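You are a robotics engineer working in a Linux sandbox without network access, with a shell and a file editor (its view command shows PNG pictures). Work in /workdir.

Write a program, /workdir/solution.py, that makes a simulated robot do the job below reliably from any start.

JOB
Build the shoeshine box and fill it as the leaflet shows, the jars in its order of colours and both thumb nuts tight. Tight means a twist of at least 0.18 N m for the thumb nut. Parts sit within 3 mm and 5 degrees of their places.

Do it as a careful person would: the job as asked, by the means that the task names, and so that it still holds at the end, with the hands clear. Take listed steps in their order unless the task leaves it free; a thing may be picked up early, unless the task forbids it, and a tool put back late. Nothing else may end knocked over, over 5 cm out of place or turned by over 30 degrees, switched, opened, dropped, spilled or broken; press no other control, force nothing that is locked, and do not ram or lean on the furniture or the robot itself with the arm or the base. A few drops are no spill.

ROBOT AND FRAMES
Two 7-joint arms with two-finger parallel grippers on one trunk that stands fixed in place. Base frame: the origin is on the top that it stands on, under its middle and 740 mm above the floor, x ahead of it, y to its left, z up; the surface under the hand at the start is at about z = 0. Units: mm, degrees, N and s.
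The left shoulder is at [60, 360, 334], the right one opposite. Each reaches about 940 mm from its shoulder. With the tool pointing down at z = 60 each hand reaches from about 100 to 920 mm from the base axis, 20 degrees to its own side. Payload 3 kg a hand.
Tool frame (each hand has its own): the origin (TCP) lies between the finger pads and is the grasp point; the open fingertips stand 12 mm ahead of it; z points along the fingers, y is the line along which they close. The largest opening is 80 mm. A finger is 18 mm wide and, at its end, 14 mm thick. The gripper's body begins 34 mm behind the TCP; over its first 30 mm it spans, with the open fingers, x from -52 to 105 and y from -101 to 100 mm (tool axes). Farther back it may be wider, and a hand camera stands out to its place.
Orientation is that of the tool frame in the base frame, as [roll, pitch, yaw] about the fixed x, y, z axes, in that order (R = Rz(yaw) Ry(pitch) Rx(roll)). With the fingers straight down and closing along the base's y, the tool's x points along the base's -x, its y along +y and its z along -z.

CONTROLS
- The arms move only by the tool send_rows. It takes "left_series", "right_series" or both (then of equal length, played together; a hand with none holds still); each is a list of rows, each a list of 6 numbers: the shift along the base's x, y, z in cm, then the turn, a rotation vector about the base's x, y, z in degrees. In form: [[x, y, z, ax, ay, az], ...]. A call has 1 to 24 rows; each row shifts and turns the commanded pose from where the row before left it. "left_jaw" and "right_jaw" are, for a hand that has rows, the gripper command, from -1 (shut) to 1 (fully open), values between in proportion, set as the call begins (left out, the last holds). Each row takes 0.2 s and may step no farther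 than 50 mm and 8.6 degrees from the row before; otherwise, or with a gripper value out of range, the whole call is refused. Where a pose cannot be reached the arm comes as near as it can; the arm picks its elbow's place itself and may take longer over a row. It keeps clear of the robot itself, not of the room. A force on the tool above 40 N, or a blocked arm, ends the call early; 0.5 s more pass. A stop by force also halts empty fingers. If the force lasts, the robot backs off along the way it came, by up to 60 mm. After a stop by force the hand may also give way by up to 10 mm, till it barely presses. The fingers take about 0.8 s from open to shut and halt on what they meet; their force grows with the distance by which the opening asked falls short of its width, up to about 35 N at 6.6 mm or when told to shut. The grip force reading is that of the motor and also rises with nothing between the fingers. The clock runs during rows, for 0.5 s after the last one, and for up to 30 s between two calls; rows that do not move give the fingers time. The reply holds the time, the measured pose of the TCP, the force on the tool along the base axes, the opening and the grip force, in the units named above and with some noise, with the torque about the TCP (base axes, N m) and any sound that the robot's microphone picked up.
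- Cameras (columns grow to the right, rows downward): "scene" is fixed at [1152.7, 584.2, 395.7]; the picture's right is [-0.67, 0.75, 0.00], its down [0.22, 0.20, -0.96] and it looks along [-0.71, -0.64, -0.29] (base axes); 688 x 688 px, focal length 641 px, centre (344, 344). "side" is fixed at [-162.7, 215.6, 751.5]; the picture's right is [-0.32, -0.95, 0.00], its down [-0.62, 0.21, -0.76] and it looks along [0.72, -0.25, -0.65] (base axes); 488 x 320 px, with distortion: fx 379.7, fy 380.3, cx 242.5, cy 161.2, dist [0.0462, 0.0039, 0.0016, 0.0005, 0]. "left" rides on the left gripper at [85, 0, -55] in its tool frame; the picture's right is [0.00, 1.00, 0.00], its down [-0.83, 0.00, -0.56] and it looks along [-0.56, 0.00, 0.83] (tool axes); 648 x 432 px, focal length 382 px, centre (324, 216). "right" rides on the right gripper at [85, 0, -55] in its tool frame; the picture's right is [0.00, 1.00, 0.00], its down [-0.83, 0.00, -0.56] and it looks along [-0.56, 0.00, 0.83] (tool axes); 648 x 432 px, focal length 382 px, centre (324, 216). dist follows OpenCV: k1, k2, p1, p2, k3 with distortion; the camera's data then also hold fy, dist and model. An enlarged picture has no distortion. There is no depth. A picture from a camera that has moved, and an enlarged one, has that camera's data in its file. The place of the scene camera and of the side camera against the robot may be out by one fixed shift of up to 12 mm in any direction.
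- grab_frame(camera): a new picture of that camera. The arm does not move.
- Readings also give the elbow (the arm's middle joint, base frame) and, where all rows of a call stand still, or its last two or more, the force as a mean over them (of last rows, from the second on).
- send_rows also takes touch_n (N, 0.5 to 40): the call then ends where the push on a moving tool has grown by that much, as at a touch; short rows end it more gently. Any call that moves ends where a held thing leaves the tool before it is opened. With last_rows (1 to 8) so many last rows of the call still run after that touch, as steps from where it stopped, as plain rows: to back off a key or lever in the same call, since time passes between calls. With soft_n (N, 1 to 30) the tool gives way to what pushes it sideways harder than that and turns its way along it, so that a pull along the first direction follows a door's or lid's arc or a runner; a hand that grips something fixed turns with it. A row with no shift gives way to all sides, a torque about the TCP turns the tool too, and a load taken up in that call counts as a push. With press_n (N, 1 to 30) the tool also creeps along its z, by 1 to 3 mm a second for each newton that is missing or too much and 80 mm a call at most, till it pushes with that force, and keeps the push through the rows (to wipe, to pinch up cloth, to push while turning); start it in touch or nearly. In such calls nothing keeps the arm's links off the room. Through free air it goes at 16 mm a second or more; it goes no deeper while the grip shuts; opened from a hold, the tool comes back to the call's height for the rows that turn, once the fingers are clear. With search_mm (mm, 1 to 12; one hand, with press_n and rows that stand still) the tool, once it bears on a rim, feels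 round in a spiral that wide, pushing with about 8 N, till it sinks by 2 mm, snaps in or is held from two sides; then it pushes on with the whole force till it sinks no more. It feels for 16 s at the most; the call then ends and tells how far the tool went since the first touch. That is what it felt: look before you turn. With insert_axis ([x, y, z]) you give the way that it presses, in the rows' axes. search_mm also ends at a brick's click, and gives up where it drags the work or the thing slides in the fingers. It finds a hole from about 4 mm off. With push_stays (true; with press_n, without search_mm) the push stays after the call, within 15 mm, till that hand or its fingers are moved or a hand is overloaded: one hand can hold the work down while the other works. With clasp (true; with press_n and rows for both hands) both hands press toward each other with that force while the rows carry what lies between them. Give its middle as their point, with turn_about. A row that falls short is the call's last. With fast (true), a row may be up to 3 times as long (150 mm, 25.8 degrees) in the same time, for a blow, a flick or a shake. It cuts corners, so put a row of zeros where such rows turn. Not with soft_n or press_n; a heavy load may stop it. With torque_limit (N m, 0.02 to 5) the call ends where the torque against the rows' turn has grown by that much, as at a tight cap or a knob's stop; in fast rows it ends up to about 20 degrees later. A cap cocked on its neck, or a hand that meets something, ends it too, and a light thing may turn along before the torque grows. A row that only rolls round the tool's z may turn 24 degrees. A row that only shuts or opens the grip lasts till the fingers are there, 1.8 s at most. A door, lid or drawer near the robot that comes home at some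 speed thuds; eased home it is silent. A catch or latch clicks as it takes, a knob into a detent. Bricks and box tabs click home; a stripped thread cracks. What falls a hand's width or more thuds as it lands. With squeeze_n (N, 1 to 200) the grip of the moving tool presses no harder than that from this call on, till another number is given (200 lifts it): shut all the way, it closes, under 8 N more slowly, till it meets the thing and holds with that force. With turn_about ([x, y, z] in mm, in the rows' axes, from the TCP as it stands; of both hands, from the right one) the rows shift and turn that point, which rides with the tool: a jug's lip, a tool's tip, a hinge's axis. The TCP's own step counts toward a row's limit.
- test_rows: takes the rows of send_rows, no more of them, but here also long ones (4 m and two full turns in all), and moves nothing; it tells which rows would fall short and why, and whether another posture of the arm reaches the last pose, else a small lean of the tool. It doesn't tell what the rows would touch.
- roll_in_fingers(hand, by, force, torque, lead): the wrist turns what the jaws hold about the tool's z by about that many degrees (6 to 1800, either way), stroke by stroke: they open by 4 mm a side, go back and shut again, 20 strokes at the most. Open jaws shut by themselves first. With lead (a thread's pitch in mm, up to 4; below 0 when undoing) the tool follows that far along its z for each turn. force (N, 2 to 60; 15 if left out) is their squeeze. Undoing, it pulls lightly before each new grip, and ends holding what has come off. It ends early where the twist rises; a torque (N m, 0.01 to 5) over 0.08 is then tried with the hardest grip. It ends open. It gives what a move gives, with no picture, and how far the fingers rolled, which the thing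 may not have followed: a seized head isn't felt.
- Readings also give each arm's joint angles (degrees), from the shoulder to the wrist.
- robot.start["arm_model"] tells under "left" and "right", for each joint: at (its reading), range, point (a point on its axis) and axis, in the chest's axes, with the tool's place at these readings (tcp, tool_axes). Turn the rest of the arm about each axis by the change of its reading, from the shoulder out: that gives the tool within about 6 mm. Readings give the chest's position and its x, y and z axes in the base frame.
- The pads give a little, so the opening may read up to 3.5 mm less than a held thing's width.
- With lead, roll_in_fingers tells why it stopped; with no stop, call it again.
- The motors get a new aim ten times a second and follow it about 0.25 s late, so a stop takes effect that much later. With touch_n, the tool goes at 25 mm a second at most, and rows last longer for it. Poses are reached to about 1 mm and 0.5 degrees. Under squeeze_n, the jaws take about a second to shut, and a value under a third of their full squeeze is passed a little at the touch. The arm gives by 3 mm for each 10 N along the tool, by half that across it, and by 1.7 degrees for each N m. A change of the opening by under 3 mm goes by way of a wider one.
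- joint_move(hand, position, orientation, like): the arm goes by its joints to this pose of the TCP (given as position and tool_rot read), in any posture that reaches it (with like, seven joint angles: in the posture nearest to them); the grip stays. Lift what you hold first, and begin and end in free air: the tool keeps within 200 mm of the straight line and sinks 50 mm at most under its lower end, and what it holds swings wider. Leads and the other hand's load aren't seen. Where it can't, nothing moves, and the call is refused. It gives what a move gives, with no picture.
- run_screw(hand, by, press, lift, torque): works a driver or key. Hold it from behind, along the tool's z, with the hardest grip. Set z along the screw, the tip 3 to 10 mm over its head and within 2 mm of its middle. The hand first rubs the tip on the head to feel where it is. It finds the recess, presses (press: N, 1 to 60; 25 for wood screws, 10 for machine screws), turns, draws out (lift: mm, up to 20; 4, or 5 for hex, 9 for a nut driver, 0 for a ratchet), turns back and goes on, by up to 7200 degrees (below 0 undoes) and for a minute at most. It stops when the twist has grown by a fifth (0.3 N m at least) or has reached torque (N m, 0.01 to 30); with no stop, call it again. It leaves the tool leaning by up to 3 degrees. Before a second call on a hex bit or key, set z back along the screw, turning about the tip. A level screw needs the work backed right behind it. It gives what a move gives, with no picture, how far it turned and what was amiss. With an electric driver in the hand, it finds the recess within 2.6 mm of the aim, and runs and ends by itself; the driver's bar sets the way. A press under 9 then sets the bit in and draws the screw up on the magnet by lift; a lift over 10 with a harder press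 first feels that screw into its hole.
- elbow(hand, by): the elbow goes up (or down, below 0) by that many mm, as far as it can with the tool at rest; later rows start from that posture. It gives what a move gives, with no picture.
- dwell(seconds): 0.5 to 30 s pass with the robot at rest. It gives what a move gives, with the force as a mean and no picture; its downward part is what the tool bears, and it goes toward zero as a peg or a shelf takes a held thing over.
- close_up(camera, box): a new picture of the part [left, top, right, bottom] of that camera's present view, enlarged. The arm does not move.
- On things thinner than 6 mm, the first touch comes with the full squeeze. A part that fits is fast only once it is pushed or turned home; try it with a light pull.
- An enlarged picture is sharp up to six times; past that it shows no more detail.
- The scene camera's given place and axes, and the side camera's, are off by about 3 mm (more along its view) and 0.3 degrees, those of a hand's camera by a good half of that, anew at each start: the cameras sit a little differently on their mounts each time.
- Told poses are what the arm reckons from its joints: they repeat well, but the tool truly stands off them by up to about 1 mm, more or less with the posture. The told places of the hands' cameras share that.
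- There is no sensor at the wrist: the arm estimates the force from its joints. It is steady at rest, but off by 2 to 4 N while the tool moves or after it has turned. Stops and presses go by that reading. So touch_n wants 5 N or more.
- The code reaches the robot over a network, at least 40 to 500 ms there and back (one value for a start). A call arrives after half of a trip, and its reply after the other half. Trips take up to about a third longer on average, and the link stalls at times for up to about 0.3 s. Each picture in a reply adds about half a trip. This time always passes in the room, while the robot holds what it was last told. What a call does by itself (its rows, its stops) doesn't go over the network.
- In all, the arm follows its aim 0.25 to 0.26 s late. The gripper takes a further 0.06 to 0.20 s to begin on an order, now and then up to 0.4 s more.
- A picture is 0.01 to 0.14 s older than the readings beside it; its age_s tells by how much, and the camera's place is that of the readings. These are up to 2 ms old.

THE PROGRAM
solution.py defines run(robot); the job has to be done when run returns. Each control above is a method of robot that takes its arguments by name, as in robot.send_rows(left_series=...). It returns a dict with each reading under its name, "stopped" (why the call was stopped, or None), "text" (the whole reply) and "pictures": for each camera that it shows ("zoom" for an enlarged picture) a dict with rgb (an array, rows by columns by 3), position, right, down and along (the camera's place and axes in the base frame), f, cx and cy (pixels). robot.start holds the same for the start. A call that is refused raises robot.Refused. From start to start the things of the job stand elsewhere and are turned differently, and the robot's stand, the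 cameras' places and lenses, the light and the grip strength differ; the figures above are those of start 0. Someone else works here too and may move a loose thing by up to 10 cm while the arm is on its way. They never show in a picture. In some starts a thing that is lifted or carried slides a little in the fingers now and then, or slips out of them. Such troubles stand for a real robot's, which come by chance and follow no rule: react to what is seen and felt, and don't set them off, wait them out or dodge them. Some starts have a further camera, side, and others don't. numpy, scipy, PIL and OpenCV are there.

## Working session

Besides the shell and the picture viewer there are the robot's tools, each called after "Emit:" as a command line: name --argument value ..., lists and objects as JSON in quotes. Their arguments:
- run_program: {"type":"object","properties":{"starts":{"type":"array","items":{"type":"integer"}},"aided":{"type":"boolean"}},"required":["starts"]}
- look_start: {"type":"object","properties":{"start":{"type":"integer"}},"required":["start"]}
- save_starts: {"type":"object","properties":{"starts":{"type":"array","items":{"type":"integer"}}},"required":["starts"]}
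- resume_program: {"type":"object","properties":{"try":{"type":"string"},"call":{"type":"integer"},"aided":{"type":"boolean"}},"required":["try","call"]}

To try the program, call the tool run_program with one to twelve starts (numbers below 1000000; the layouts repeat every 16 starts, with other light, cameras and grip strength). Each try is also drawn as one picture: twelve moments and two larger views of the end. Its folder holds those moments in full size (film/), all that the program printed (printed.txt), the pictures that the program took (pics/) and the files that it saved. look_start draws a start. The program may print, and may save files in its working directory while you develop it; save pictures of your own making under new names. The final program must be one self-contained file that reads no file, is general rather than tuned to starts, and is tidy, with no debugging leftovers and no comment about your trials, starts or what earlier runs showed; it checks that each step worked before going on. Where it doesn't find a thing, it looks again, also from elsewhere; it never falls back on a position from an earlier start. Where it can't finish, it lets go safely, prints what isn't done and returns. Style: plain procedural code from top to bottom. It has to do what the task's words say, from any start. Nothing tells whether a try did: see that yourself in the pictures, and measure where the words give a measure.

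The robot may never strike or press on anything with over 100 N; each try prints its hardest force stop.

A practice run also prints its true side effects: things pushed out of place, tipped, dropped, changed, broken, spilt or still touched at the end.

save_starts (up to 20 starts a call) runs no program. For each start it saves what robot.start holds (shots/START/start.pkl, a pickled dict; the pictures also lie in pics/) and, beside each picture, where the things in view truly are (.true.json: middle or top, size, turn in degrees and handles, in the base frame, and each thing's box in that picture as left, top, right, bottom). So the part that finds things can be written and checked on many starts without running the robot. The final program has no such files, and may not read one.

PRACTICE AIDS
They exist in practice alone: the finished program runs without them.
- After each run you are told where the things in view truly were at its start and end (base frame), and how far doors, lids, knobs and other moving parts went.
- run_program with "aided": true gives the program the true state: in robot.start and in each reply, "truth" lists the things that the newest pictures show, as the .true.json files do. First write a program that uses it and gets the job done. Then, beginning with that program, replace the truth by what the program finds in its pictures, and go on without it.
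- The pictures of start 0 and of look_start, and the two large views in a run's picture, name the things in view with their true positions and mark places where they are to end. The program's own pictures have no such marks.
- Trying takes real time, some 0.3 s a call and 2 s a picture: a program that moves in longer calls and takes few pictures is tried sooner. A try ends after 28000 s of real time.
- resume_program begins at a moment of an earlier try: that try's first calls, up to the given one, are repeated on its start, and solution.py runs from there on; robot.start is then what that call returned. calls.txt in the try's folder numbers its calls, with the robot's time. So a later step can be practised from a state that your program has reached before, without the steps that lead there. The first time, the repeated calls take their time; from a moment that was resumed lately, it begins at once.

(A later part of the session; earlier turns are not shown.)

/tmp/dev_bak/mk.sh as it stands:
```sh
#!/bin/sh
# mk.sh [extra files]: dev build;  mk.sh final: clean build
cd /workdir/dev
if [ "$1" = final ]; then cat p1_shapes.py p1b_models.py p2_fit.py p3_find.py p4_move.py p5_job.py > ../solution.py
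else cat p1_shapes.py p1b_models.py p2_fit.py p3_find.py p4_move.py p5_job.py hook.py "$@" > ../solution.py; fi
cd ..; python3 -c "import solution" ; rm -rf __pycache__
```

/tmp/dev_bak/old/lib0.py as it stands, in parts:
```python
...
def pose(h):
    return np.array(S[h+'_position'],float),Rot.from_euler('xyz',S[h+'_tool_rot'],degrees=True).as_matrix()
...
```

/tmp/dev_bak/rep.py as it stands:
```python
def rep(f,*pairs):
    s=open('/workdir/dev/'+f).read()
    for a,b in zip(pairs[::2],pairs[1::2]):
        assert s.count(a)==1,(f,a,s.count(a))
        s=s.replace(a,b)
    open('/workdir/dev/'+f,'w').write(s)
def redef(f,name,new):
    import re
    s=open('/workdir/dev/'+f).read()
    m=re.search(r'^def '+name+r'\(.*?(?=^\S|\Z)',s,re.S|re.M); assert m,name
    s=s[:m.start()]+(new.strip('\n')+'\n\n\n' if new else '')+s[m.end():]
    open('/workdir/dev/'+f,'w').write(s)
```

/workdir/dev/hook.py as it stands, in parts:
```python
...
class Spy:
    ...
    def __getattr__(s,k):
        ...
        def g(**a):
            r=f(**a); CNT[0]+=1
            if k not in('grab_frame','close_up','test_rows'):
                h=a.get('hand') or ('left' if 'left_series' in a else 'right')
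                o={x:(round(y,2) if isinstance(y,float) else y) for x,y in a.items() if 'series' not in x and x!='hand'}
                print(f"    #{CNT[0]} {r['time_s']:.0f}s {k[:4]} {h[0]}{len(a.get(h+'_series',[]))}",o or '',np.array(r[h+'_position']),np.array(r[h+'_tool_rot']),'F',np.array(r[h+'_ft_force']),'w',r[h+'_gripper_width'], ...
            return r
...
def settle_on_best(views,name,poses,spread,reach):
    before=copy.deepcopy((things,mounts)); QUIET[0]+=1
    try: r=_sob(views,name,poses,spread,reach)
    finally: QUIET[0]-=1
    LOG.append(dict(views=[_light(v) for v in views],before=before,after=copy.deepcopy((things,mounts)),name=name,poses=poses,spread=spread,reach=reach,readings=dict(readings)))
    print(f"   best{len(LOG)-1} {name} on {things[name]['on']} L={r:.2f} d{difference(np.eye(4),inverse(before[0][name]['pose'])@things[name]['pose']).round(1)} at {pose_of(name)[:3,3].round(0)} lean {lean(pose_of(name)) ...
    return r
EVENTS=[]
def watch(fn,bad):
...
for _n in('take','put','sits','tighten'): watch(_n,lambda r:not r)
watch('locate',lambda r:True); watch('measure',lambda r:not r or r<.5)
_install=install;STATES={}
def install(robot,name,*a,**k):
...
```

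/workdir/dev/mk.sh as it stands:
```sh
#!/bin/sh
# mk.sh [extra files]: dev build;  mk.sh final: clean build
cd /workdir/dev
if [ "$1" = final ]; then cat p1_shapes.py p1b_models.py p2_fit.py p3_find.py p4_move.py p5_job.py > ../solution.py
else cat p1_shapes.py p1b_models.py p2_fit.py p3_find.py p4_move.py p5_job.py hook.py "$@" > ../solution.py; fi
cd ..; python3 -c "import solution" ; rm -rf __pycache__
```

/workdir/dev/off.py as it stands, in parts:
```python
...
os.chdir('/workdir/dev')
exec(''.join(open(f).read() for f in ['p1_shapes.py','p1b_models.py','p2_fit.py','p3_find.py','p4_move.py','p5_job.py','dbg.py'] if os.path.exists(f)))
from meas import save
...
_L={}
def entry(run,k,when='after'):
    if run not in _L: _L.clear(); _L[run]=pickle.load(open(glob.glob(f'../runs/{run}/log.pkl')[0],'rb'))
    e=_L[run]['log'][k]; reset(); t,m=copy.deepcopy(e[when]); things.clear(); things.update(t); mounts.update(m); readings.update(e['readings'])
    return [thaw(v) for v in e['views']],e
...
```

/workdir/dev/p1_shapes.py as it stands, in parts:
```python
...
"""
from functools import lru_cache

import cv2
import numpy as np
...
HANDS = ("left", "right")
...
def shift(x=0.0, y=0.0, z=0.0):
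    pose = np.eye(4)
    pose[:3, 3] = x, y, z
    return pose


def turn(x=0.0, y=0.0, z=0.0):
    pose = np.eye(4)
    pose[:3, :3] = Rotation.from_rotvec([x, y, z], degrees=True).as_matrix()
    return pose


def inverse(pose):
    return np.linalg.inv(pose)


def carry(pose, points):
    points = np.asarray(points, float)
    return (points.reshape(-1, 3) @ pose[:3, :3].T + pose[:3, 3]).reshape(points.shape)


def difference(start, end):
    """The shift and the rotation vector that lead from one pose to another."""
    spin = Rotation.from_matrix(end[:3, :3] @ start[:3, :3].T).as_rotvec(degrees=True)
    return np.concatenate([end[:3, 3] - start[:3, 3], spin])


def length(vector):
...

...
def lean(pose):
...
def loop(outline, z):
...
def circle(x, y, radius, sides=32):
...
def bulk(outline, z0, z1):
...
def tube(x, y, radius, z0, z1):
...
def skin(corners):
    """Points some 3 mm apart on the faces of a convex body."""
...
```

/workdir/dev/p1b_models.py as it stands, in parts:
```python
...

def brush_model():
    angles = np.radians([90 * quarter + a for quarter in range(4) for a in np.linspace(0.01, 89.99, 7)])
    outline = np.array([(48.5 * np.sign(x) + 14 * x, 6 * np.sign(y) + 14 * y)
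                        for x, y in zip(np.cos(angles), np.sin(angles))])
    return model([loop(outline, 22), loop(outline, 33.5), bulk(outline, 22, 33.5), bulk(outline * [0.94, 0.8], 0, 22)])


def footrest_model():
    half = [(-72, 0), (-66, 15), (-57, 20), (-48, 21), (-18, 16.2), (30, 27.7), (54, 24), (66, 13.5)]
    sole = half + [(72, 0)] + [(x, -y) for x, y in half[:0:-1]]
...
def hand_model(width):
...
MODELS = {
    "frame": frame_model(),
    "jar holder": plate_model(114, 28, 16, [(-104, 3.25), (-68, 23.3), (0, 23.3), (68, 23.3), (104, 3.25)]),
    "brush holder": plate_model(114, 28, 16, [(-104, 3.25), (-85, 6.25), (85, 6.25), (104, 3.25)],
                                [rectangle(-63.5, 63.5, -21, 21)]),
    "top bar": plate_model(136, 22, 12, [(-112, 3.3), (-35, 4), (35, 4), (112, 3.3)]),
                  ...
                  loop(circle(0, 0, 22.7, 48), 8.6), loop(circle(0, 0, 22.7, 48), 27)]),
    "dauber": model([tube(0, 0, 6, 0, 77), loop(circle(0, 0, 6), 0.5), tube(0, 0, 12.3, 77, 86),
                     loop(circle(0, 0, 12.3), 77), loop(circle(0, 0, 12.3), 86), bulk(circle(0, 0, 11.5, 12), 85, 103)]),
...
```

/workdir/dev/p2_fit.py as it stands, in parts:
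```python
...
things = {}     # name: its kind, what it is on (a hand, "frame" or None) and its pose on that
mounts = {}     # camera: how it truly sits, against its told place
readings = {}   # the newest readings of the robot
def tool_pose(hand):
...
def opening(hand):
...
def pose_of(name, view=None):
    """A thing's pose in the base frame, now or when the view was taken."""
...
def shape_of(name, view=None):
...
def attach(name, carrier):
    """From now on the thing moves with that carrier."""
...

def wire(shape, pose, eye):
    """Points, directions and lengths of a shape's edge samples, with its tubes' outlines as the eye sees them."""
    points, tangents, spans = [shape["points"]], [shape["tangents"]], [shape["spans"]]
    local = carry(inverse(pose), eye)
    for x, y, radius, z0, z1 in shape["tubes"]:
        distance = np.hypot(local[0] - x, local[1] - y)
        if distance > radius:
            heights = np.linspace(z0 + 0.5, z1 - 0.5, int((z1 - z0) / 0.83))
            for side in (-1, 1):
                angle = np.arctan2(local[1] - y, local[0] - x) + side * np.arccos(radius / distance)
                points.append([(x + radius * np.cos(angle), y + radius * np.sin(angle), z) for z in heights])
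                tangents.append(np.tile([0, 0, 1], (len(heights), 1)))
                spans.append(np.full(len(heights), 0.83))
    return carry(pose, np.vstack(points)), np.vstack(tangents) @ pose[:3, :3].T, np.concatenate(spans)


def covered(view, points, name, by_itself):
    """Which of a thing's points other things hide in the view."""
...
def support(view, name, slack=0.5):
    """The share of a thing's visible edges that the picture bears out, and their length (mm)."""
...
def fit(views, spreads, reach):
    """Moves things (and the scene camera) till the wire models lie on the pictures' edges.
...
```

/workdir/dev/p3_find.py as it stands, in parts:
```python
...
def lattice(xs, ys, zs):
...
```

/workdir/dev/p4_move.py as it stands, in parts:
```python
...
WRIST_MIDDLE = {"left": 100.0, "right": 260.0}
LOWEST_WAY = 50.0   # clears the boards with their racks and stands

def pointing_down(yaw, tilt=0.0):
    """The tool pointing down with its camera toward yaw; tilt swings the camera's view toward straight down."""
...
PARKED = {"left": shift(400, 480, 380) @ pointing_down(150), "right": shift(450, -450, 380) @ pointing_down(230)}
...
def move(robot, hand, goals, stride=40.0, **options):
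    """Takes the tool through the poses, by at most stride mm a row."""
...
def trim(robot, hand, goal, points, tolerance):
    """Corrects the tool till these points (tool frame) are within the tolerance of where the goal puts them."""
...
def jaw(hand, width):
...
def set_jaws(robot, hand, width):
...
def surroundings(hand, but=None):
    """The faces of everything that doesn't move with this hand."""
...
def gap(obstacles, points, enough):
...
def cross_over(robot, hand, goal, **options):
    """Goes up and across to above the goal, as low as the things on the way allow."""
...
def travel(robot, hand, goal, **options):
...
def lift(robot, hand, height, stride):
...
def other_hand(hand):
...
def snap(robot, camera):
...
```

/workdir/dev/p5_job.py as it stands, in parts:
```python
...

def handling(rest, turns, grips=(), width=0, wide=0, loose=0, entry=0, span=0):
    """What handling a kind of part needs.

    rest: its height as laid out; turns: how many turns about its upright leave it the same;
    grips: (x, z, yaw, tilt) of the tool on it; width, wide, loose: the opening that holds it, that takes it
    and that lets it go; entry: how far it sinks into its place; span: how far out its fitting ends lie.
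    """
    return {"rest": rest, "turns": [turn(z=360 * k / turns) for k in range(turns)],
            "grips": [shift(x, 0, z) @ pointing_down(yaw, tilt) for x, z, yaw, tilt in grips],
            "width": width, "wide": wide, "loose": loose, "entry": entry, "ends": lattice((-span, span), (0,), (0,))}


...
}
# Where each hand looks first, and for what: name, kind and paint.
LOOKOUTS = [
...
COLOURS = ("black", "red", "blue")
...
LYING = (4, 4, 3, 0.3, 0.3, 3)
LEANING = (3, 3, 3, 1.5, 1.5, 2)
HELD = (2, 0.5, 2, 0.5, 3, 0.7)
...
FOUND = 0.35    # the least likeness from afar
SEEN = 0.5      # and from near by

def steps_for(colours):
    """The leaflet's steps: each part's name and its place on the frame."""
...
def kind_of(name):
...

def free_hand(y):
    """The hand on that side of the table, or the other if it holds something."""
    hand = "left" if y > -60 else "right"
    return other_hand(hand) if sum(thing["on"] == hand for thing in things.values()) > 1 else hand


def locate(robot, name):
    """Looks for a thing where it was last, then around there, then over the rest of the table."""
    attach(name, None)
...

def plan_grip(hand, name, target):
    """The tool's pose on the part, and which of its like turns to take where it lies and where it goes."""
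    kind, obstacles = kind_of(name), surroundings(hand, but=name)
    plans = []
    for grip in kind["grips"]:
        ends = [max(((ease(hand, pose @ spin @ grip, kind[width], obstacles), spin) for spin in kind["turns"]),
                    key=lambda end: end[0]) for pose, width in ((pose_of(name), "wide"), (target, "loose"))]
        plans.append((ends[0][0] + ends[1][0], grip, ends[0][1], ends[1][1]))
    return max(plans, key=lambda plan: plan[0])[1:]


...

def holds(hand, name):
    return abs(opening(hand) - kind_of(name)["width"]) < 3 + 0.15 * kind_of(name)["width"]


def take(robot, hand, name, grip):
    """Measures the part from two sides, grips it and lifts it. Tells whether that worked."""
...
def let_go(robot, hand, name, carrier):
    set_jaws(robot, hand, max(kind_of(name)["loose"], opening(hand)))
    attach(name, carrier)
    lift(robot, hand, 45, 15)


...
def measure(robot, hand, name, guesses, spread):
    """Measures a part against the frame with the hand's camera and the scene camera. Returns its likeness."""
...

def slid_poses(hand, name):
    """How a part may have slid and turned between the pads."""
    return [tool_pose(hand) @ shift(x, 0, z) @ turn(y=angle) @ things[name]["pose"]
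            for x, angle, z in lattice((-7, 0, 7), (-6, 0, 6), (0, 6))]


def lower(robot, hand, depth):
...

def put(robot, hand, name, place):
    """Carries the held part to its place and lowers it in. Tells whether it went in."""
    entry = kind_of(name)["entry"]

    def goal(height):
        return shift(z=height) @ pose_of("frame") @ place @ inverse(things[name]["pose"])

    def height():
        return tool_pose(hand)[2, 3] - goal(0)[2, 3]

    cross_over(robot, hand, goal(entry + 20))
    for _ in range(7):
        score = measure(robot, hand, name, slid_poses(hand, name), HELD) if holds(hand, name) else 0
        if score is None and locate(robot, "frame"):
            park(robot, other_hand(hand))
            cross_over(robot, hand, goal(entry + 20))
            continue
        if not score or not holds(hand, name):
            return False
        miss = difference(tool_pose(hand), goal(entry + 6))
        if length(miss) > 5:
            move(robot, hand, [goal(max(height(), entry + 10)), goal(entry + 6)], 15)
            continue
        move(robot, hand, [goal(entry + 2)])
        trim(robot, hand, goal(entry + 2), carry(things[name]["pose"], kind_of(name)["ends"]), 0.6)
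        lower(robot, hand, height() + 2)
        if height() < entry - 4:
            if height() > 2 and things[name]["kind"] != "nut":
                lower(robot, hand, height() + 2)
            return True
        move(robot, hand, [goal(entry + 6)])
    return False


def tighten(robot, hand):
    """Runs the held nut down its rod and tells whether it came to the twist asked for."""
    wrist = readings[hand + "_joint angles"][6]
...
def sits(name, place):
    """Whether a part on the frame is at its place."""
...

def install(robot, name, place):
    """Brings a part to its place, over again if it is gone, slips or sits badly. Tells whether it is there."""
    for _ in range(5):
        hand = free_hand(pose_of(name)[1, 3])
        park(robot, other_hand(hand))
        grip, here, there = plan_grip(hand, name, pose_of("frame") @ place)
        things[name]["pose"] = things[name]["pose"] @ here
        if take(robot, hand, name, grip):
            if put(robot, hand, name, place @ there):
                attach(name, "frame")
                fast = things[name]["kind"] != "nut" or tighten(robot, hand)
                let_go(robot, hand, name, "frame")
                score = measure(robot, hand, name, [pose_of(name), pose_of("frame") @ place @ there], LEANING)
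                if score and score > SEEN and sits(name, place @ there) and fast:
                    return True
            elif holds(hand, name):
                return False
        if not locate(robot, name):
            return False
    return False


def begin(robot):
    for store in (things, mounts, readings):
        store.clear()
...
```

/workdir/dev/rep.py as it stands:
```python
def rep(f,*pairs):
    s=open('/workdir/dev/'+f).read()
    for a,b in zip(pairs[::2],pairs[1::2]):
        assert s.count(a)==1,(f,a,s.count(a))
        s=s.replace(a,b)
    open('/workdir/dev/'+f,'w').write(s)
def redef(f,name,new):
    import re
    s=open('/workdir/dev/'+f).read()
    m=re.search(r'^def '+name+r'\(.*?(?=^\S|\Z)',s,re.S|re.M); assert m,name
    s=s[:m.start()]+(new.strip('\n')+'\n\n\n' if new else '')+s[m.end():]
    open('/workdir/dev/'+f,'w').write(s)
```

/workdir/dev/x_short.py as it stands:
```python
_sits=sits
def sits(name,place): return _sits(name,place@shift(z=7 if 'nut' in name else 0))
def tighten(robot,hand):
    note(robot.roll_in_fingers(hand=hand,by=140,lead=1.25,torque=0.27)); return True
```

View /workdir/pics/a.png

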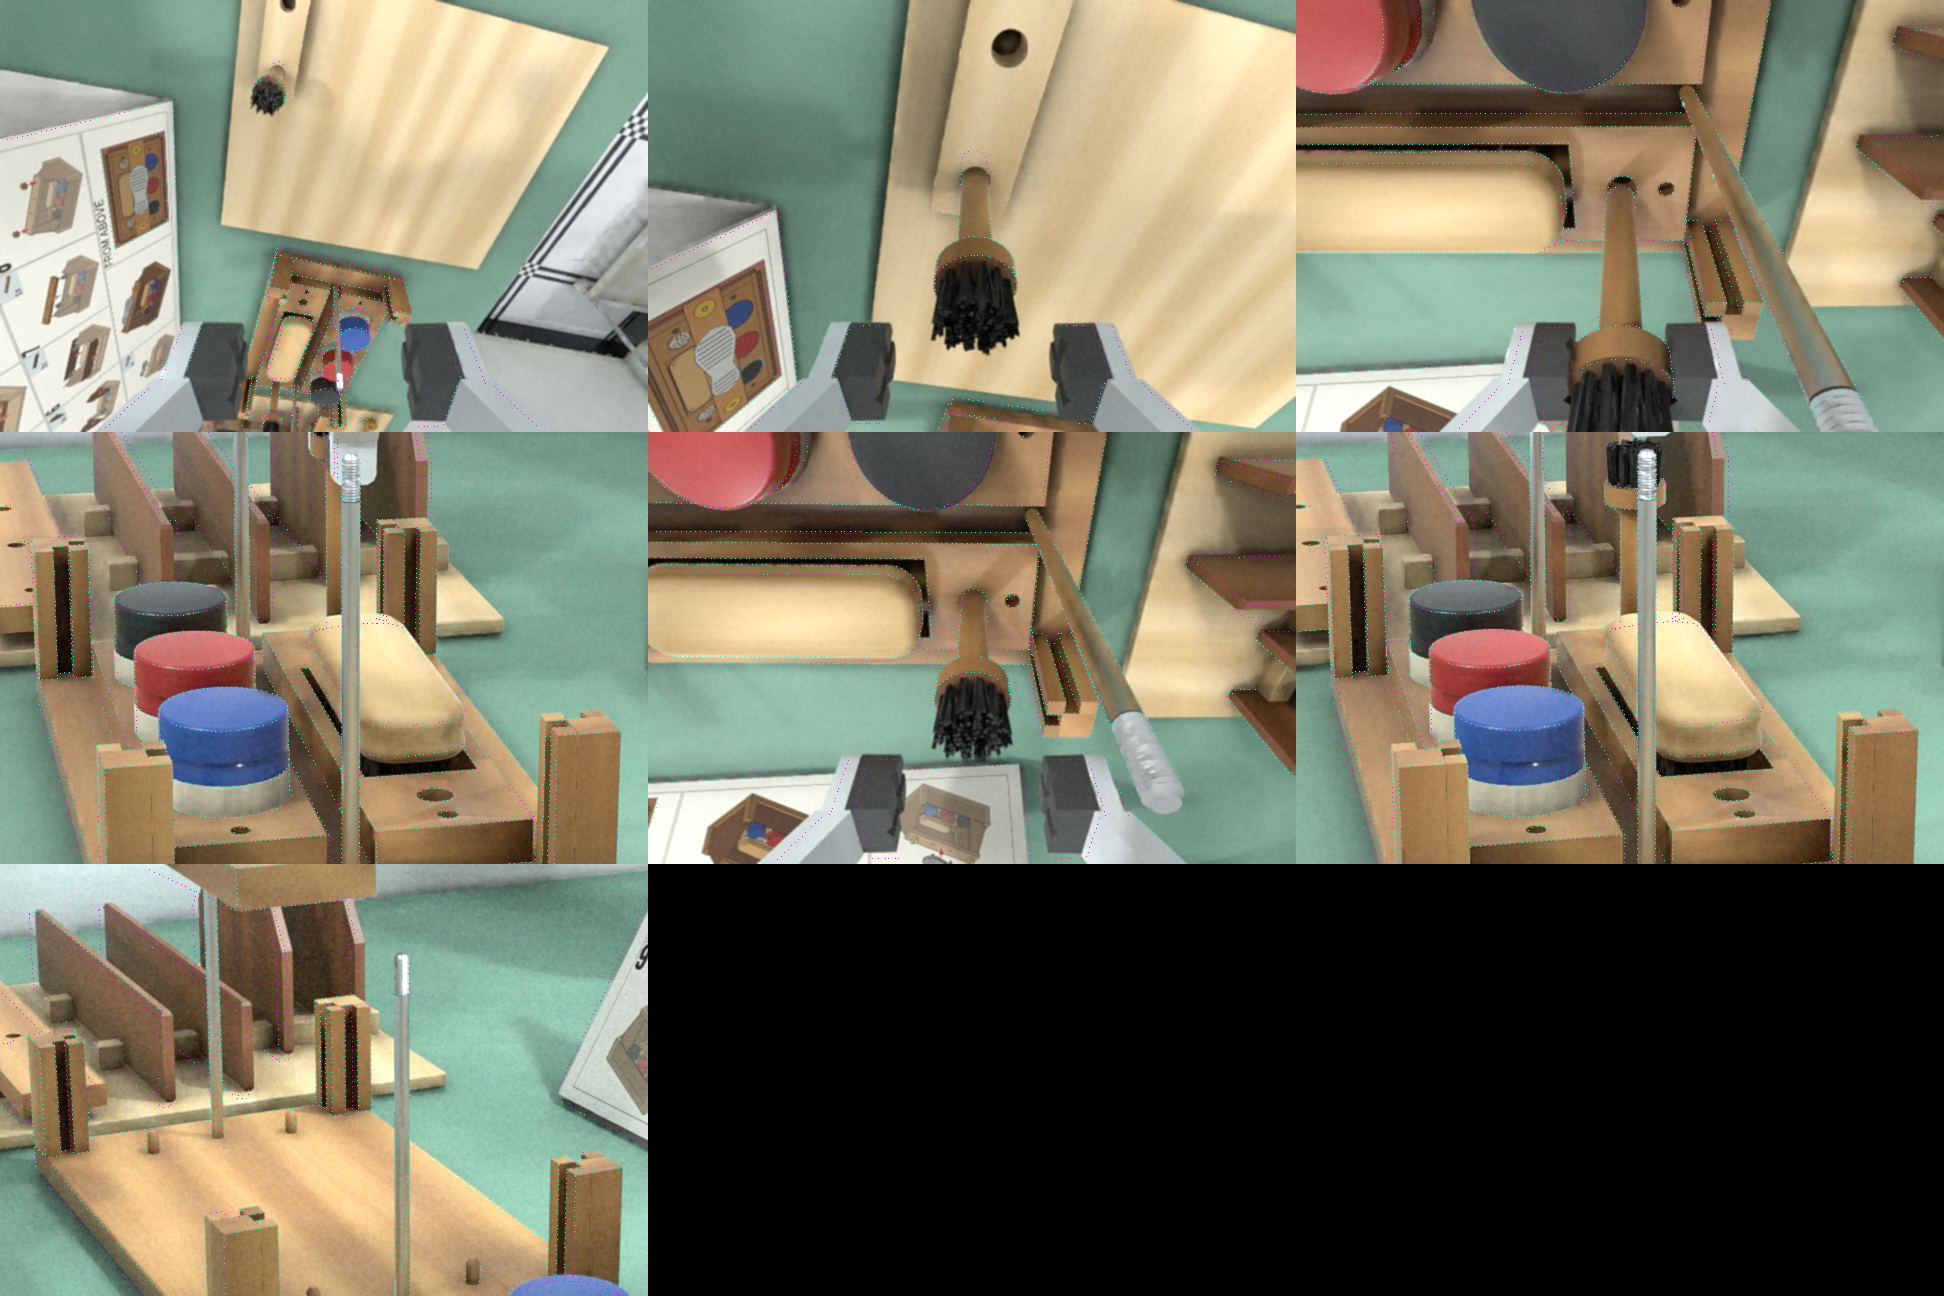

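```bash
cd /workdir/dev; export OMP_NUM_THREADS=1 OPENBLAS_NUM_THREADS=1; python3 - <<'E'
from rep import *
redef('p1_shapes.py','model','''
def sample(lines):
    """Points under 1 mm apart on straight lines, with their directions and the lengths that they stand for."""
    starts, ends = np.array(lines, float).reshape(-1, 2, 3).transpose(1, 0, 2)
    sizes = length(ends - starts)
    counts = (sizes / 0.83).astype(int) + 1
    line = np.repeat(np.arange(len(sizes)), counts)
    shares = (np.cumsum(counts)[line] - np.arange(len(line)) - 0.5) / counts[line]
    runs = (ends - starts)[line]
    return ends[line] - shares[:, None] * runs, runs / sizes[line, None], (sizes / counts)[line]


def model(pieces, rounded=None):
    """Joins pieces; rounded is a convex body without edges that shows only its outline."""
    solids = [np.array(solid, float) for piece in pieces for solid in piece[2]]
    return {"edges": sample([line for piece in pieces for line in piece[0]]),
            "tubes": [t for piece in pieces for t in piece[1]], "rounded": rounded,
            "solids": [np.unique(ConvexHull(s).equations.round(4), axis=0) for s in solids],
            "corners": np.vstack(solids), "skin": np.vstack([skin(solid) for solid in solids])}
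''')
redef('p2_fit.py','wire','''
def wire(shape, pose, eye):
    """Points, directions and lengths of a shape's edge samples, with its outlines as the eye sees them."""
    lines, local = [], carry(inverse(pose), eye)
    for x, y, radius, z0, z1 in shape["tubes"]:
        distance = np.hypot(local[0] - x, local[1] - y)
        if distance > radius:
            angles = np.arctan2(local[1] - y, local[0] - x) + np.array([-1, 1]) * np.arccos(radius / distance)
            lines += [[(x + radius * np.cos(a), y + radius * np.sin(a), z) for z in (z0, z1)] for a in angles]
    if shape["rounded"] is not None:
        rays = shape["rounded"] - local
        rays = rays @ np.linalg.svd(rays.mean(axis=0)[None])[2].T
        ring = shape["rounded"][ConvexHull(rays[:, 1:] / rays[:, :1]).vertices]
        lines += zip(ring, np.roll(ring, 1, axis=0))
    points, tangents, spans = map(np.concatenate, zip(shape["edges"], sample(lines)))
    return carry(pose, points), tangents @ pose[:3, :3].T, spans
''')
redef('p1b_models.py','brush_model','''
def brush_model(R=14,prof=((22,0.5),(23,0),(33,0),(36.5,1),(39,3.5),(40,7)),L=62.5,W=20):
    angles = np.radians([90 * quarter + a for quarter in range(4) for a in np.linspace(0.01, 89.99, 6)])
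    ways = np.column_stack([np.cos(angles), np.sin(angles)])
    back = np.array([(x, y, z) for z, inset in prof for x, y in np.sign(ways) * (L-R, W-R) + ways * (R - inset)])
    return model([([], [], [back]), bulk(np.sign(ways) * (48, 6) + ways * 10, 0, 22)], back)
''')
E
cat > t_brush.py <<'E'
exec(open('off.py').read())
cases=[]
for s in (17,18,20,21,22,24):
    run=f'013_start{s}'; entry(run,0); L=_L[run]['log']
    ks=[k for k,e in enumerate(L) if 'brush' in e.get('spreads',{})]
    for k in ks[1:4:2]:
        V,e=entry(run,k); cases.append((V,e))
def score(**kw):
    MODELS['brush']=brush_model(**kw); r=[]
    for V,e in cases:
        t,m=copy.deepcopy(e['after']); things.clear(); things.update(t); mounts.update(m); readings.update(e['readings'])
        fit(V,{'brush':(3,3,3,3,3,2)},4); r.append([support(v,'brush',.25)[0] for v in V])
    return np.mean(r,0)
def prof(a,b,c,lo=22): return [(lo,c),(lo+.3*c+.01,.3*c),(lo+c+.02,0)]+[(40-b+b*np.sin(t),a-a*np.cos(t)) for t in np.radians([0,30,60,90])]
P=dict(R=14,a=7,b=7,c=1,lo=22,L=62.5,W=20)
def S(P): return score(R=P['R'],prof=prof(P['a'],P['b'],P['c'],P['lo']),L=P['L'],W=P['W'])
best=S(P); print(best)
for rnd in (1,.5):
  for k,st in dict(R=1.5,a=1.5,b=1.5,c=.9,lo=1,L=.4,W=.2).items():
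    for sg in (1,-1):
        moved=False
        while True:
            Q=dict(P); Q[k]+=sg*st*rnd
            if Q[k]<=0: break
            v=S(Q)
            if v.sum()>best.sum(): P,best,moved=Q,v,True
            else: break
        if moved: break
  print(P,best)
E
time python3 t_brush.py
```

```text
[0.79 0.71]
{'R': 14, 'a': 2.5, 'b': 7, 'c': 1, 'lo': 22, 'L': 62.5, 'W': 20} [0.91 0.8 ]
{'R': 14, 'a': 2.5, 'b': 7, 'c': 1.45, 'lo': 22, 'L': 62.3, 'W': 20} [0.91 0.81]
real	0m17.109s
user	0m16.654s
sys	0m0.256s
```

```bash
cd /workdir/dev; export OMP_NUM_THREADS=1 OPENBLAS_NUM_THREADS=1; python3 - <<'E'
s=open('t_brush.py').read().split('best=S(P)')[0]
exec(s)
for a,b in ((2,4),(3,3),(3,5),(4,4),(4,6),(3,7),(5,5),(3,9),(2,7)):
    print(a,b,[S(dict(P,a=a,b=b,c=c)).round(3).tolist() for c in (1,2,3)])
E
```

```text
2 4 [[0.735, 0.722], [0.806, 0.761], [0.851, 0.779]]
3 3 [[0.711, 0.719], [0.756, 0.758], [0.81, 0.757]]
3 5 [[0.849, 0.783], [0.902, 0.8], [0.892, 0.791]]
4 4 [[0.82, 0.771], [0.875, 0.782], [0.873, 0.768]]
4 6 [[0.914, 0.804], [0.892, 0.79], [0.828, 0.767]]
3 7 [[0.904, 0.805], [0.875, 0.815], [0.8, 0.786]]
5 5 [[0.913, 0.791], [0.898, 0.776], [0.846, 0.752]]
3 9 [[0.786, 0.782], [0.724, 0.769], [0.68, 0.735]]
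2 7 [[0.886, 0.773], [0.918, 0.801], [0.895, 0.808]]
```

```bash
cd /workdir/dev; export OMP_NUM_THREADS=1 OPENBLAS_NUM_THREADS=1; python3 - <<'E'
from rep import *
redef('p1b_models.py','brush_model','''
def brush_model():
    angles = np.radians([90 * quarter + a for quarter in range(4) for a in np.linspace(0.01, 89.99, 6)])
    ways = np.column_stack([np.cos(angles), np.sin(angles)])
    middles = np.sign(ways) * (48.4, 6)
    back = np.array([(x, y, z) for z, radius in ((22, 13), (23, 14), (34, 14), (37, 13.5), (39.2, 12), (40, 10))
                     for x, y in middles + radius * ways])
    return model([([], [], [back]), bulk(middles + 10 * ways, 0, 22)], back)
''')
rep('p1b_models.py','''tube(0, 0, 6, 0, 77), loop(circle(0, 0, 6), 0.5), tube(0, 0, 12.3, 77, 86),''','''tube(0, 0, 6, 14, 77), bulk(circle(0, 0, 6, 12), 0, 14), tube(0, 0, 12.3, 77, 86),''')
redef('p3_find.py','taken','''
def distance_to(name, points):
    """How far points are outside a thing at least; below zero inside it."""
    local = carry(inverse(pose_of(name)), points)
    return np.min([(local @ planes[:, :3].T + planes[:, 3]).max(axis=1) for planes in shape_of(name)["solids"]], axis=0)


def taken(name, pose):
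    """Whether the thing would stick in another that lies loose."""
    points = carry(pose, shape_of(name)["skin"][::9])
    inside = np.zeros(len(points), bool)
    for other in things:
        if other != name and not things[other]["on"]:
            inside |= distance_to(other, points) < (-5 if other == "frame" else 2)
    return inside.mean() > 0.2
''')
rep('p4_move.py','LOWEST_WAY = 50.0   # clears the boards with their racks and stands','LOWEST_WAY = 68.0   # clears the racks and stands, and the jars wherever they may have been put')
s=open('p5_job.py').read()
a=s.index('def handling'); b=s.index('# Where each hand looks first')
s=s[:a]+'''def grips(width, wide, loose, z, xs=(0,), ys=(0,), yaws=(0,), tilts=(0,), slants=(0,)):
    """Poses of the tool on a part, best first, with the openings that hold it, take it and let it go.

    With a slant the hand comes leaning to one side, and the part rocks into line as the fingers shut.
    """
    return [{"pose": shift(x, y, z) @ pointing_down(yaw, tilt), "width": width, "wide": wide, "loose": loose,
             "approach": shift(x, y, z) @ turn(x=slant) @ pointing_down(yaw, tilt)}
            for slant, x, y, yaw, tilt in product(slants, xs, ys, yaws, tilts)]


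def handling(rest, turns, entry=0, span=0, choices=()):
    """What handling a kind of part needs.

    rest: its height as laid out; turns: how many turns about its upright leave it the same;
    entry: how far it sinks into its place; span: how far out its fitting ends lie; choices: its grips.
    """
    return {"rest": rest, "turns": [turn(z=360 * k / turns) for k in range(turns)], "grips": choices,
            "entry": entry, "ends": lattice((-span, span), (0,), (0,))}


KINDS = {
    "frame": handling(0, 2),
    "leaflet": handling(2, 1),
    "jar holder": handling(9, 2, 12, 104, grips(56, 68, 64, 16, [28]) + grips(24, 38, 32, 16, [34, -34], yaws=[90])),
    "brush holder": handling(9, 2, 12, 104, grips(56, 68, 59, 17, [28]) + grips(7, 22, 14, 16, [20], [24.5, -24.5])),
    "jar": handling(9, 24, 16, 0, grips(45, 60, 52, 38, tilts=[0, 20])),
    "dauber": handling(9, 24, 16, 0, grips(24.6, 42, 36, 86)),
    "brush": handling(9, 2, 16, 55, grips(40, 56, 47, 35, [0, 20, -20], tilts=[15, 0, 30], slants=[0, 12, -12])),
    "end panel": handling(9, 2, 56, 70, grips(6, 24, 14, 120, [16])),
    "side panel": handling(9, 2, 56, 124, grips(6, 24, 9.5, 49, [34], tilts=[20])),
    "top bar": handling(17, 2, 26, 112, grips(44, 58, 58, 11, [20, -20, 55, -55], tilts=[20])),
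    "nut": handling(9, 12, 14, 0, grips(26, 38, 38, 14.5, yaws=[15])),
    "footrest": handling(12, 1, 10.5, 35, grips(36, 52, 52, 30, [-18], yaws=[0, 180])),
}
'''+s[b:]
open('p5_job.py','w').write(s)
rep('p1_shapes.py','from functools import lru_cache\n','from functools import lru_cache\nfrom itertools import product\n')
rep('p5_job.py','SEEN = 0.5      # and from near by','SEEN = 0.4      # and from near by')
redef('p5_job.py','free_hand','''
def free_hand(y):
    """The hand that is best placed to work there, and holds nothing."""
    def cost(hand):
        load = sum(thing["on"] == hand for thing in things.values())
        return 1e4 * load + abs(y + 80 - PARKED[hand][1, 3]) + 280 * is_parked(hand)
    return min(HANDS, key=cost)
''')
redef('p4_move.py','park','''
def is_parked(hand):
    return length(difference(tool_pose(hand), PARKED[hand])) < 30


def park(robot, hand):
    if not is_parked(hand):
        travel(robot, hand, PARKED[hand])
''')
redef('p5_job.py','ease','''
def ease(hand, name, tool, width, obstacles):
    """How well the hand can work on a part at this pose: by the room around it and the turn of its wrist."""
    points = hand_model(width)["skin"]
    fingers, body = carry(tool, points[points[:, 2] > -33]), carry(tool, points[points[:, 2] <= -33])
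    room = gap(obstacles, body, 14)
    pinch = min(distance_to(other, fingers).min() for other in things if other != name and things[other]["on"] != hand)
    twist = abs(difference(pointing_down(WRIST_MIDDLE[hand]), tool)[5])
    return room + 5 * min(room - 6, 0) + 5 * min(pinch + 1, 0) - twist / 30 - max(twist - 110, 0)
''')
redef('p5_job.py','plan_grip','''
def plan_grip(hand, name, target, blocked):
    """The grip, and which of the part's like turns to take where it lies and where it goes.

    Poses of the tool at which it was blocked before are shunned.
    """
    kind, obstacles = kind_of(name), surroundings(hand, but=name)
    plans = []
    for rank, grip in enumerate(kind["grips"]):
        tools = [pose_of(name) @ spin @ grip["approach"] for spin in kind["turns"]]
        here = [ease(hand, name, tool, grip["wide"] + 6, obstacles)
                - sum(max(30 - length(difference(tool, other)) / 2, 0) for other in blocked) for tool in tools]
        there = [ease(hand, name, target @ spin @ grip["pose"], grip["loose"], obstacles) for spin in kind["turns"]]
        plans.append((max(here) + max(there) - 3 * rank ** 0.4, grip,
                      kind["turns"][np.argmax(here)], kind["turns"][np.argmax(there)]))
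    return max(plans, key=lambda plan: plan[0])[1:]
''')
redef('p5_job.py','holds','''
def holds(hand, name):
    width = things[name]["grip"]["width"]
    return abs(opening(hand) - width) < 3 + 0.15 * width
''')
redef('p5_job.py','take','''
def take(robot, hand, name, blocked):
    """Measures the part from two sides, grips it and lifts it. Tells whether that worked."""
    grip = things[name]["grip"]
    cross_over(robot, hand, shift(z=130) @ pose_of(name) @ grip["approach"] @ shift(y=40), **jaw(hand, grip["wide"]))
    views = [snap(robot, hand)]
    travel(robot, hand, shift(z=45) @ pose_of(name) @ grip["approach"])
    views.append(snap(robot, hand))
    guesses = [shift(*guess) @ pose_of(name) for guess in lattice((-5, 0, 5), (-5, 0, 5), (0,))]
    if settle_on_best(views, name, guesses, LYING if lean(pose_of(name)) < 1.5 else LEANING, 6) < SEEN:
        return False
    goal = pose_of(name) @ grip["approach"]
    move(robot, hand, [shift(z=25) @ goal, goal], 5, touch_n=10)
    if tool_pose(hand)[2, 3] > goal[2, 3] + 4:
        blocked.append(goal)
    elif settle_on_best([snap(robot, hand)], name, [pose_of(name)], LYING, 4) > FAINT:
        trim(robot, hand, goal, lattice((-30, 30), (0,), (0,)), 1.2)
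        set_jaws(robot, hand, 0)
        if holds(hand, name):
            things[name].update(on=hand, pose=inverse(grip["pose"]))
            lift(robot, hand, 30, 8)
            if holds(hand, name):
                return True
    let_go(robot, hand, name, None)
    return False
''')
rep('p5_job.py','''max(kind_of(name)["loose"], opening(hand))''','''max(things[name]["grip"]["loose"], opening(hand))''',
 'SEEN = 0.4      # and from near by\n','SEEN = 0.4      # from near by\nFAINT = 0.27    # and between the fingers\n',
 'slid_poses(hand, name), HELD)','slid_poses(hand, name), held_spread(name))',
 'def slid_poses(','''def held_spread(name):
    """HELD, which is in the tool's axes, in the axes of the part."""
    return np.sqrt(np.reshape(HELD, (2, 3)) ** 2 @ things[name]["pose"][:3, :3] ** 2).ravel()


def slid_poses(''')
redef('p5_job.py','install','''
def install(robot, name, place):
    """Brings a part to its place, over again if it is gone, slips or sits badly. Tells whether it is there."""
    blocked = []
    for _ in range(5):
        hand = free_hand(pose_of(name)[1, 3])
        park(robot, other_hand(hand))
        grip, here, there = plan_grip(hand, name, pose_of("frame") @ place, blocked)
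        things[name].update(grip=grip, pose=things[name]["pose"] @ here)
        score = 0
        if take(robot, hand, name, blocked):
            if put(robot, hand, name, place @ there):
                attach(name, "frame")
                fast = things[name]["kind"] != "nut" or tighten(robot, hand)
                let_go(robot, hand, name, "frame")
                score = measure(robot, hand, name, [pose_of(name), pose_of("frame") @ place @ there], LEANING) or 0
                if score > SEEN and sits(name, place @ there) and fast:
                    return True
            elif holds(hand, name):
                return False
        if score < SEEN and not locate(robot, name):
            return False
    return False
''')
rep('hook.py',"_install=install","""_pg=plan_grip
def plan_grip(hand,name,*a):
    t=time.process_time(); r=_pg(hand,name,*a); k=[g is r[0] for g in kind_of(name)['grips']].index(True)
    print(f'  > plan {hand} grip {k} in {time.process_time()-t:.1f}s')
    if k: EVENTS.append(f'{name} grip{k}')
    return r
_install=install""","watch('measure',lambda r:not r or r<.5)","watch('measure',lambda r:not r or r<.4)")
E
cat > t_plan.py <<'E'
exec(open('off.py').read())
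for s in (17,18,21,24):
    run=f'013_start{s}'; entry(run,20); St=_L[run]['states']
    t,m=copy.deepcopy(St['jar holder'][1]); things.clear(); things.update(t)
    for h in HANDS: readings[h+'_position']=PARKED[h][:3,3]; readings[h+'_tool_rot']=Rotation.from_matrix(PARKED[h][:3,:3]).as_euler('xyz',degrees=True)
    out=[]
    for name,place in steps_for(COLOURS):
        hand=free_hand(pose_of(name)[1,3]); T=pose_of('frame')@place; t0=time.time()
        g,h,th=plan_grip(hand,name,T,[]); ob=surroundings(hand,name); k=[x is g for x in kind_of(name)['grips']].index(True)
        out.append(f"{name[:12]} {hand[0]}{k} {ease(hand,name,pose_of(name)@h@g['approach'],g['wide']+6,ob):.0f}/{ease(hand,name,T@th@g['pose'],g['loose'],ob):.0f} {time.time()-t0:.1f}s")
        things[name].update(on='frame',pose=place@th)
    print(s,' | '.join(out))
E
python3 t_plan.py
```

```text
17 jar holder l0 14/14 0.3s | brush holder l0 -5/14 0.3s | black jar l1 13/9 1.3s | red jar l0 12/14 1.3s | blue jar l1 14/13 1.4s | brush l0 13/14 1.9s | first dauber l0 14/9 0.6s | second daube l0 14/13 0.4s | first end pa r0 14/5 0.1s | second end p r0 14/5 0.1s | first side p r0 14/14 0.1s | second side  r0 14/14 0.1s | top bar r1 14/14 0.2s | first nut r0 14/14 0.3s | second nut r0 13/14 0.3s | footrest r1 14/14 0.1s
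18 jar holder l0 14/14 0.2s | brush holder l0 -2/14 0.2s | black jar l1 13/9 1.3s | red jar l0 12/14 1.3s | blue jar l1 14/13 1.4s | brush l0 14/14 1.6s | first dauber l0 14/9 0.5s | second daube l0 14/13 0.4s | first end pa r0 14/5 0.1s | second end p r0 14/5 0.1s | first side p r0 14/14 0.1s | second side  r0 14/14 0.1s | top bar r1 14/14 0.2s | first nut r0 14/14 0.3s | second nut r0 13/14 0.3s | footrest r1 14/14 0.1s
21 jar holder l0 14/14 0.2s | brush holder l0 -10/14 0.2s | black jar l1 13/9 1.2s | red jar l0 12/14 1.1s | blue jar l1 14/13 1.0s | brush l0 14/14 1.2s | first dauber l0 14/9 0.4s | second daube l0 14/13 0.3s | first end pa r0 14/5 0.1s | second end p r0 14/5 0.1s | first side p r0 14/14 0.1s | second side  r0 14/14 0.1s | top bar r1 14/14 0.2s | first nut r0 14/14 0.3s | second nut r0 13/14 0.3s | footrest r1 14/14 0.1s
24 jar holder l0 14/14 0.2s | brush holder l0 -4/14 0.2s | black jar l1 13/9 1.1s | red jar l0 12/14 1.2s | blue jar l1 14/12 1.2s | brush l0 13/14 1.3s | first dauber l0 14/9 0.4s | second daube l0 14/13 0.3s | first end pa r0 14/5 0.1s | second end p r0 14/5 0.1s | first side p r0 14/14 0.1s | second side  r0 14/14 0.1s | top bar r1 14/14 0.2s | first nut r0 14/14 0.3s | second nut r0 14/14 0.3s | footrest r1 14/14 0.1s
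```

```bash
cd /workdir/dev; export OMP_NUM_THREADS=1 OPENBLAS_NUM_THREADS=1; python3 - <<'E'
from rep import *
rep('p5_job.py','grips(56, 68, 59, 17, [28])','grips(56, 67, 59, 17, [37])')
exec(open('off.py').read())
run='013_start19'; entry(run,23)
for name,place in steps_for(COLOURS)[:10]:
    hand='left' if 'panel' not in name else 'right'
    for h in HANDS: readings[h+'_position']=PARKED[h][:3,3]; readings[h+'_tool_rot']=Rotation.from_matrix(PARKED[h][:3,:3]).as_euler('xyz',degrees=True)
    T=pose_of('frame')@place; ob=surroundings(hand,name)
    for k,g in enumerate(kind_of(name)['grips'][:3]):
        print(name,k,[round(ease(hand,name,pose_of(name)@h@g['approach'],g['wide']+6,ob)) for h in kind_of(name)['turns']][:2],[round(ease(hand,name,T@h@g['pose'],g['loose'],ob)) for h in kind_of(name)['turns']])
    things[name].update(on='frame',pose=place)
E
```

```text
jar holder 0 [-21, -86] [13, -46]
jar holder 1 [11, 11] [5, 3]
jar holder 2 [11, 11] [5, 3]
brush holder 0 [-2, -68] [13, -46]
brush holder 1 [-8, -74] [7, -90]
brush holder 2 [-9, -74] [-33, -52]
black jar 0 [11, 12] [4, 0, -27, -27, -27, -30, 2, -3, 1, -14, -25, -45, -56, -76, -88, -69, -54, -41, 1, -3, -28, -26, -30, -15]
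black jar 1 [9, -31] [-27, -27, -25, -30, -27, 9, 4, 4, -9, -37, -53, -35, -44, -59, -49, -70, -54, -40, -30, -31, -31, -28, -28, -28]
red jar 0 [11, 12] [13, 0, 10, 13, 10, 12, 12, 11, 9, 0, -19, -47, -46, -62, -47, -31, -18, -1, 10, 11, 10, 12, 12, 13]
red jar 1 [-22, -28] [12, 13, 12, -22, 10, 12, 12, 11, 8, -37, -13, -29, -44, -59, -45, -29, -14, -5, 5, 5, 12, 12, 11, 12]
blue jar 0 [-20, -18] [2, 1, 2, 0, 1, -1, 0, -31, -30, -38, -56, -44, -58, -90, -87, -71, -55, -14, -1, -32, -29, -29, -30, 0]
blue jar 1 [3, -18] [12, 8, -28, -30, -6, 5, 4, 8, -31, -40, -54, -67, -84, -98, -84, -68, -54, -39, -30, -30, -29, -27, 8, 12]
brush 0 [14, -50] [13, -45]
brush 1 [-28, -52] [13, -46]
brush 2 [14, -52] [-6, -58]
first dauber 0 [11, 8] [-12, 7, -25, -24, -24, -28, 4, -10, -27, -40, -54, -69, -71, -64, -47, -31, -16, 0, 9, -10, -26, -28, -26, -25]
second dauber 0 [11, 11] [-11, -25, -27, -27, -28, -9, 4, -27, -27, -36, -56, -38, -71, -99, -87, -72, -58, -22, 8, 11, 11, 12, 12, 10]
first end panel 0 [-52, 14] [5, 5]
second end panel 0 [-52, 14] [5, 5]
```

```bash
cd /workdir/dev; export OMP_NUM_THREADS=1 OPENBLAS_NUM_THREADS=1; python3 - <<'E'
from rep import *
rep('p5_job.py','grips(56, 67, 59, 17, [37]) + grips(7, 22, 14, 16, [20], [24.5, -24.5])','grips(56, 67, 59, 18, [33]) + grips(7, 22, 14, 18, [20], [24.5, -24.5])',
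 'grips(56, 68, 64, 16, [28]) + grips(24, 38, 32, 16,','grips(56, 68, 64, 17, [28]) + grips(24, 38, 32, 17,')
redef('p5_job.py','put','''
def put(robot, hand, name, place):
    """Carries the held part to its place and lowers it in. Tells whether it went in."""
    entry = kind_of(name)["entry"]
    enough = 10 if things[name]["kind"] == "nut" else 2.5

    def goal(height):
        return shift(z=height) @ pose_of("frame") @ place @ inverse(things[name]["pose"])

    def height():
        return tool_pose(hand)[2, 3] - goal(0)[2, 3]

    cross_over(robot, hand, goal(entry + 20))
    for _ in range(8):
        score = measure(robot, hand, name, slid_poses(hand, name), held_spread(name)) if holds(hand, name) else 0
        if score is None and locate(robot, "frame"):
            park(robot, other_hand(hand))
            cross_over(robot, hand, goal(entry + 20))
            continue
        if not score or not holds(hand, name):
            return False
        miss = difference(tool_pose(hand), goal(entry + 6))
        if length(miss) > 5:
            move(robot, hand, [goal(max(height(), entry + 10)), goal(entry + 6)], 12)
            continue
        move(robot, hand, [goal(entry + 2)])
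        trim(robot, hand, goal(entry + 2), carry(things[name]["pose"], kind_of(name)["ends"]), 0.6)
        lower(robot, hand, height() + 2)
        if enough < height() < entry - 4:
            lower(robot, hand, height() + 2)
        if height() < enough:
            return True
        enough = max(enough, 5.5)
        move(robot, hand, [goal(entry + 6)], 10)
    return False
''')
E
./mk.sh x_short.py
```

```text
(no output)
```

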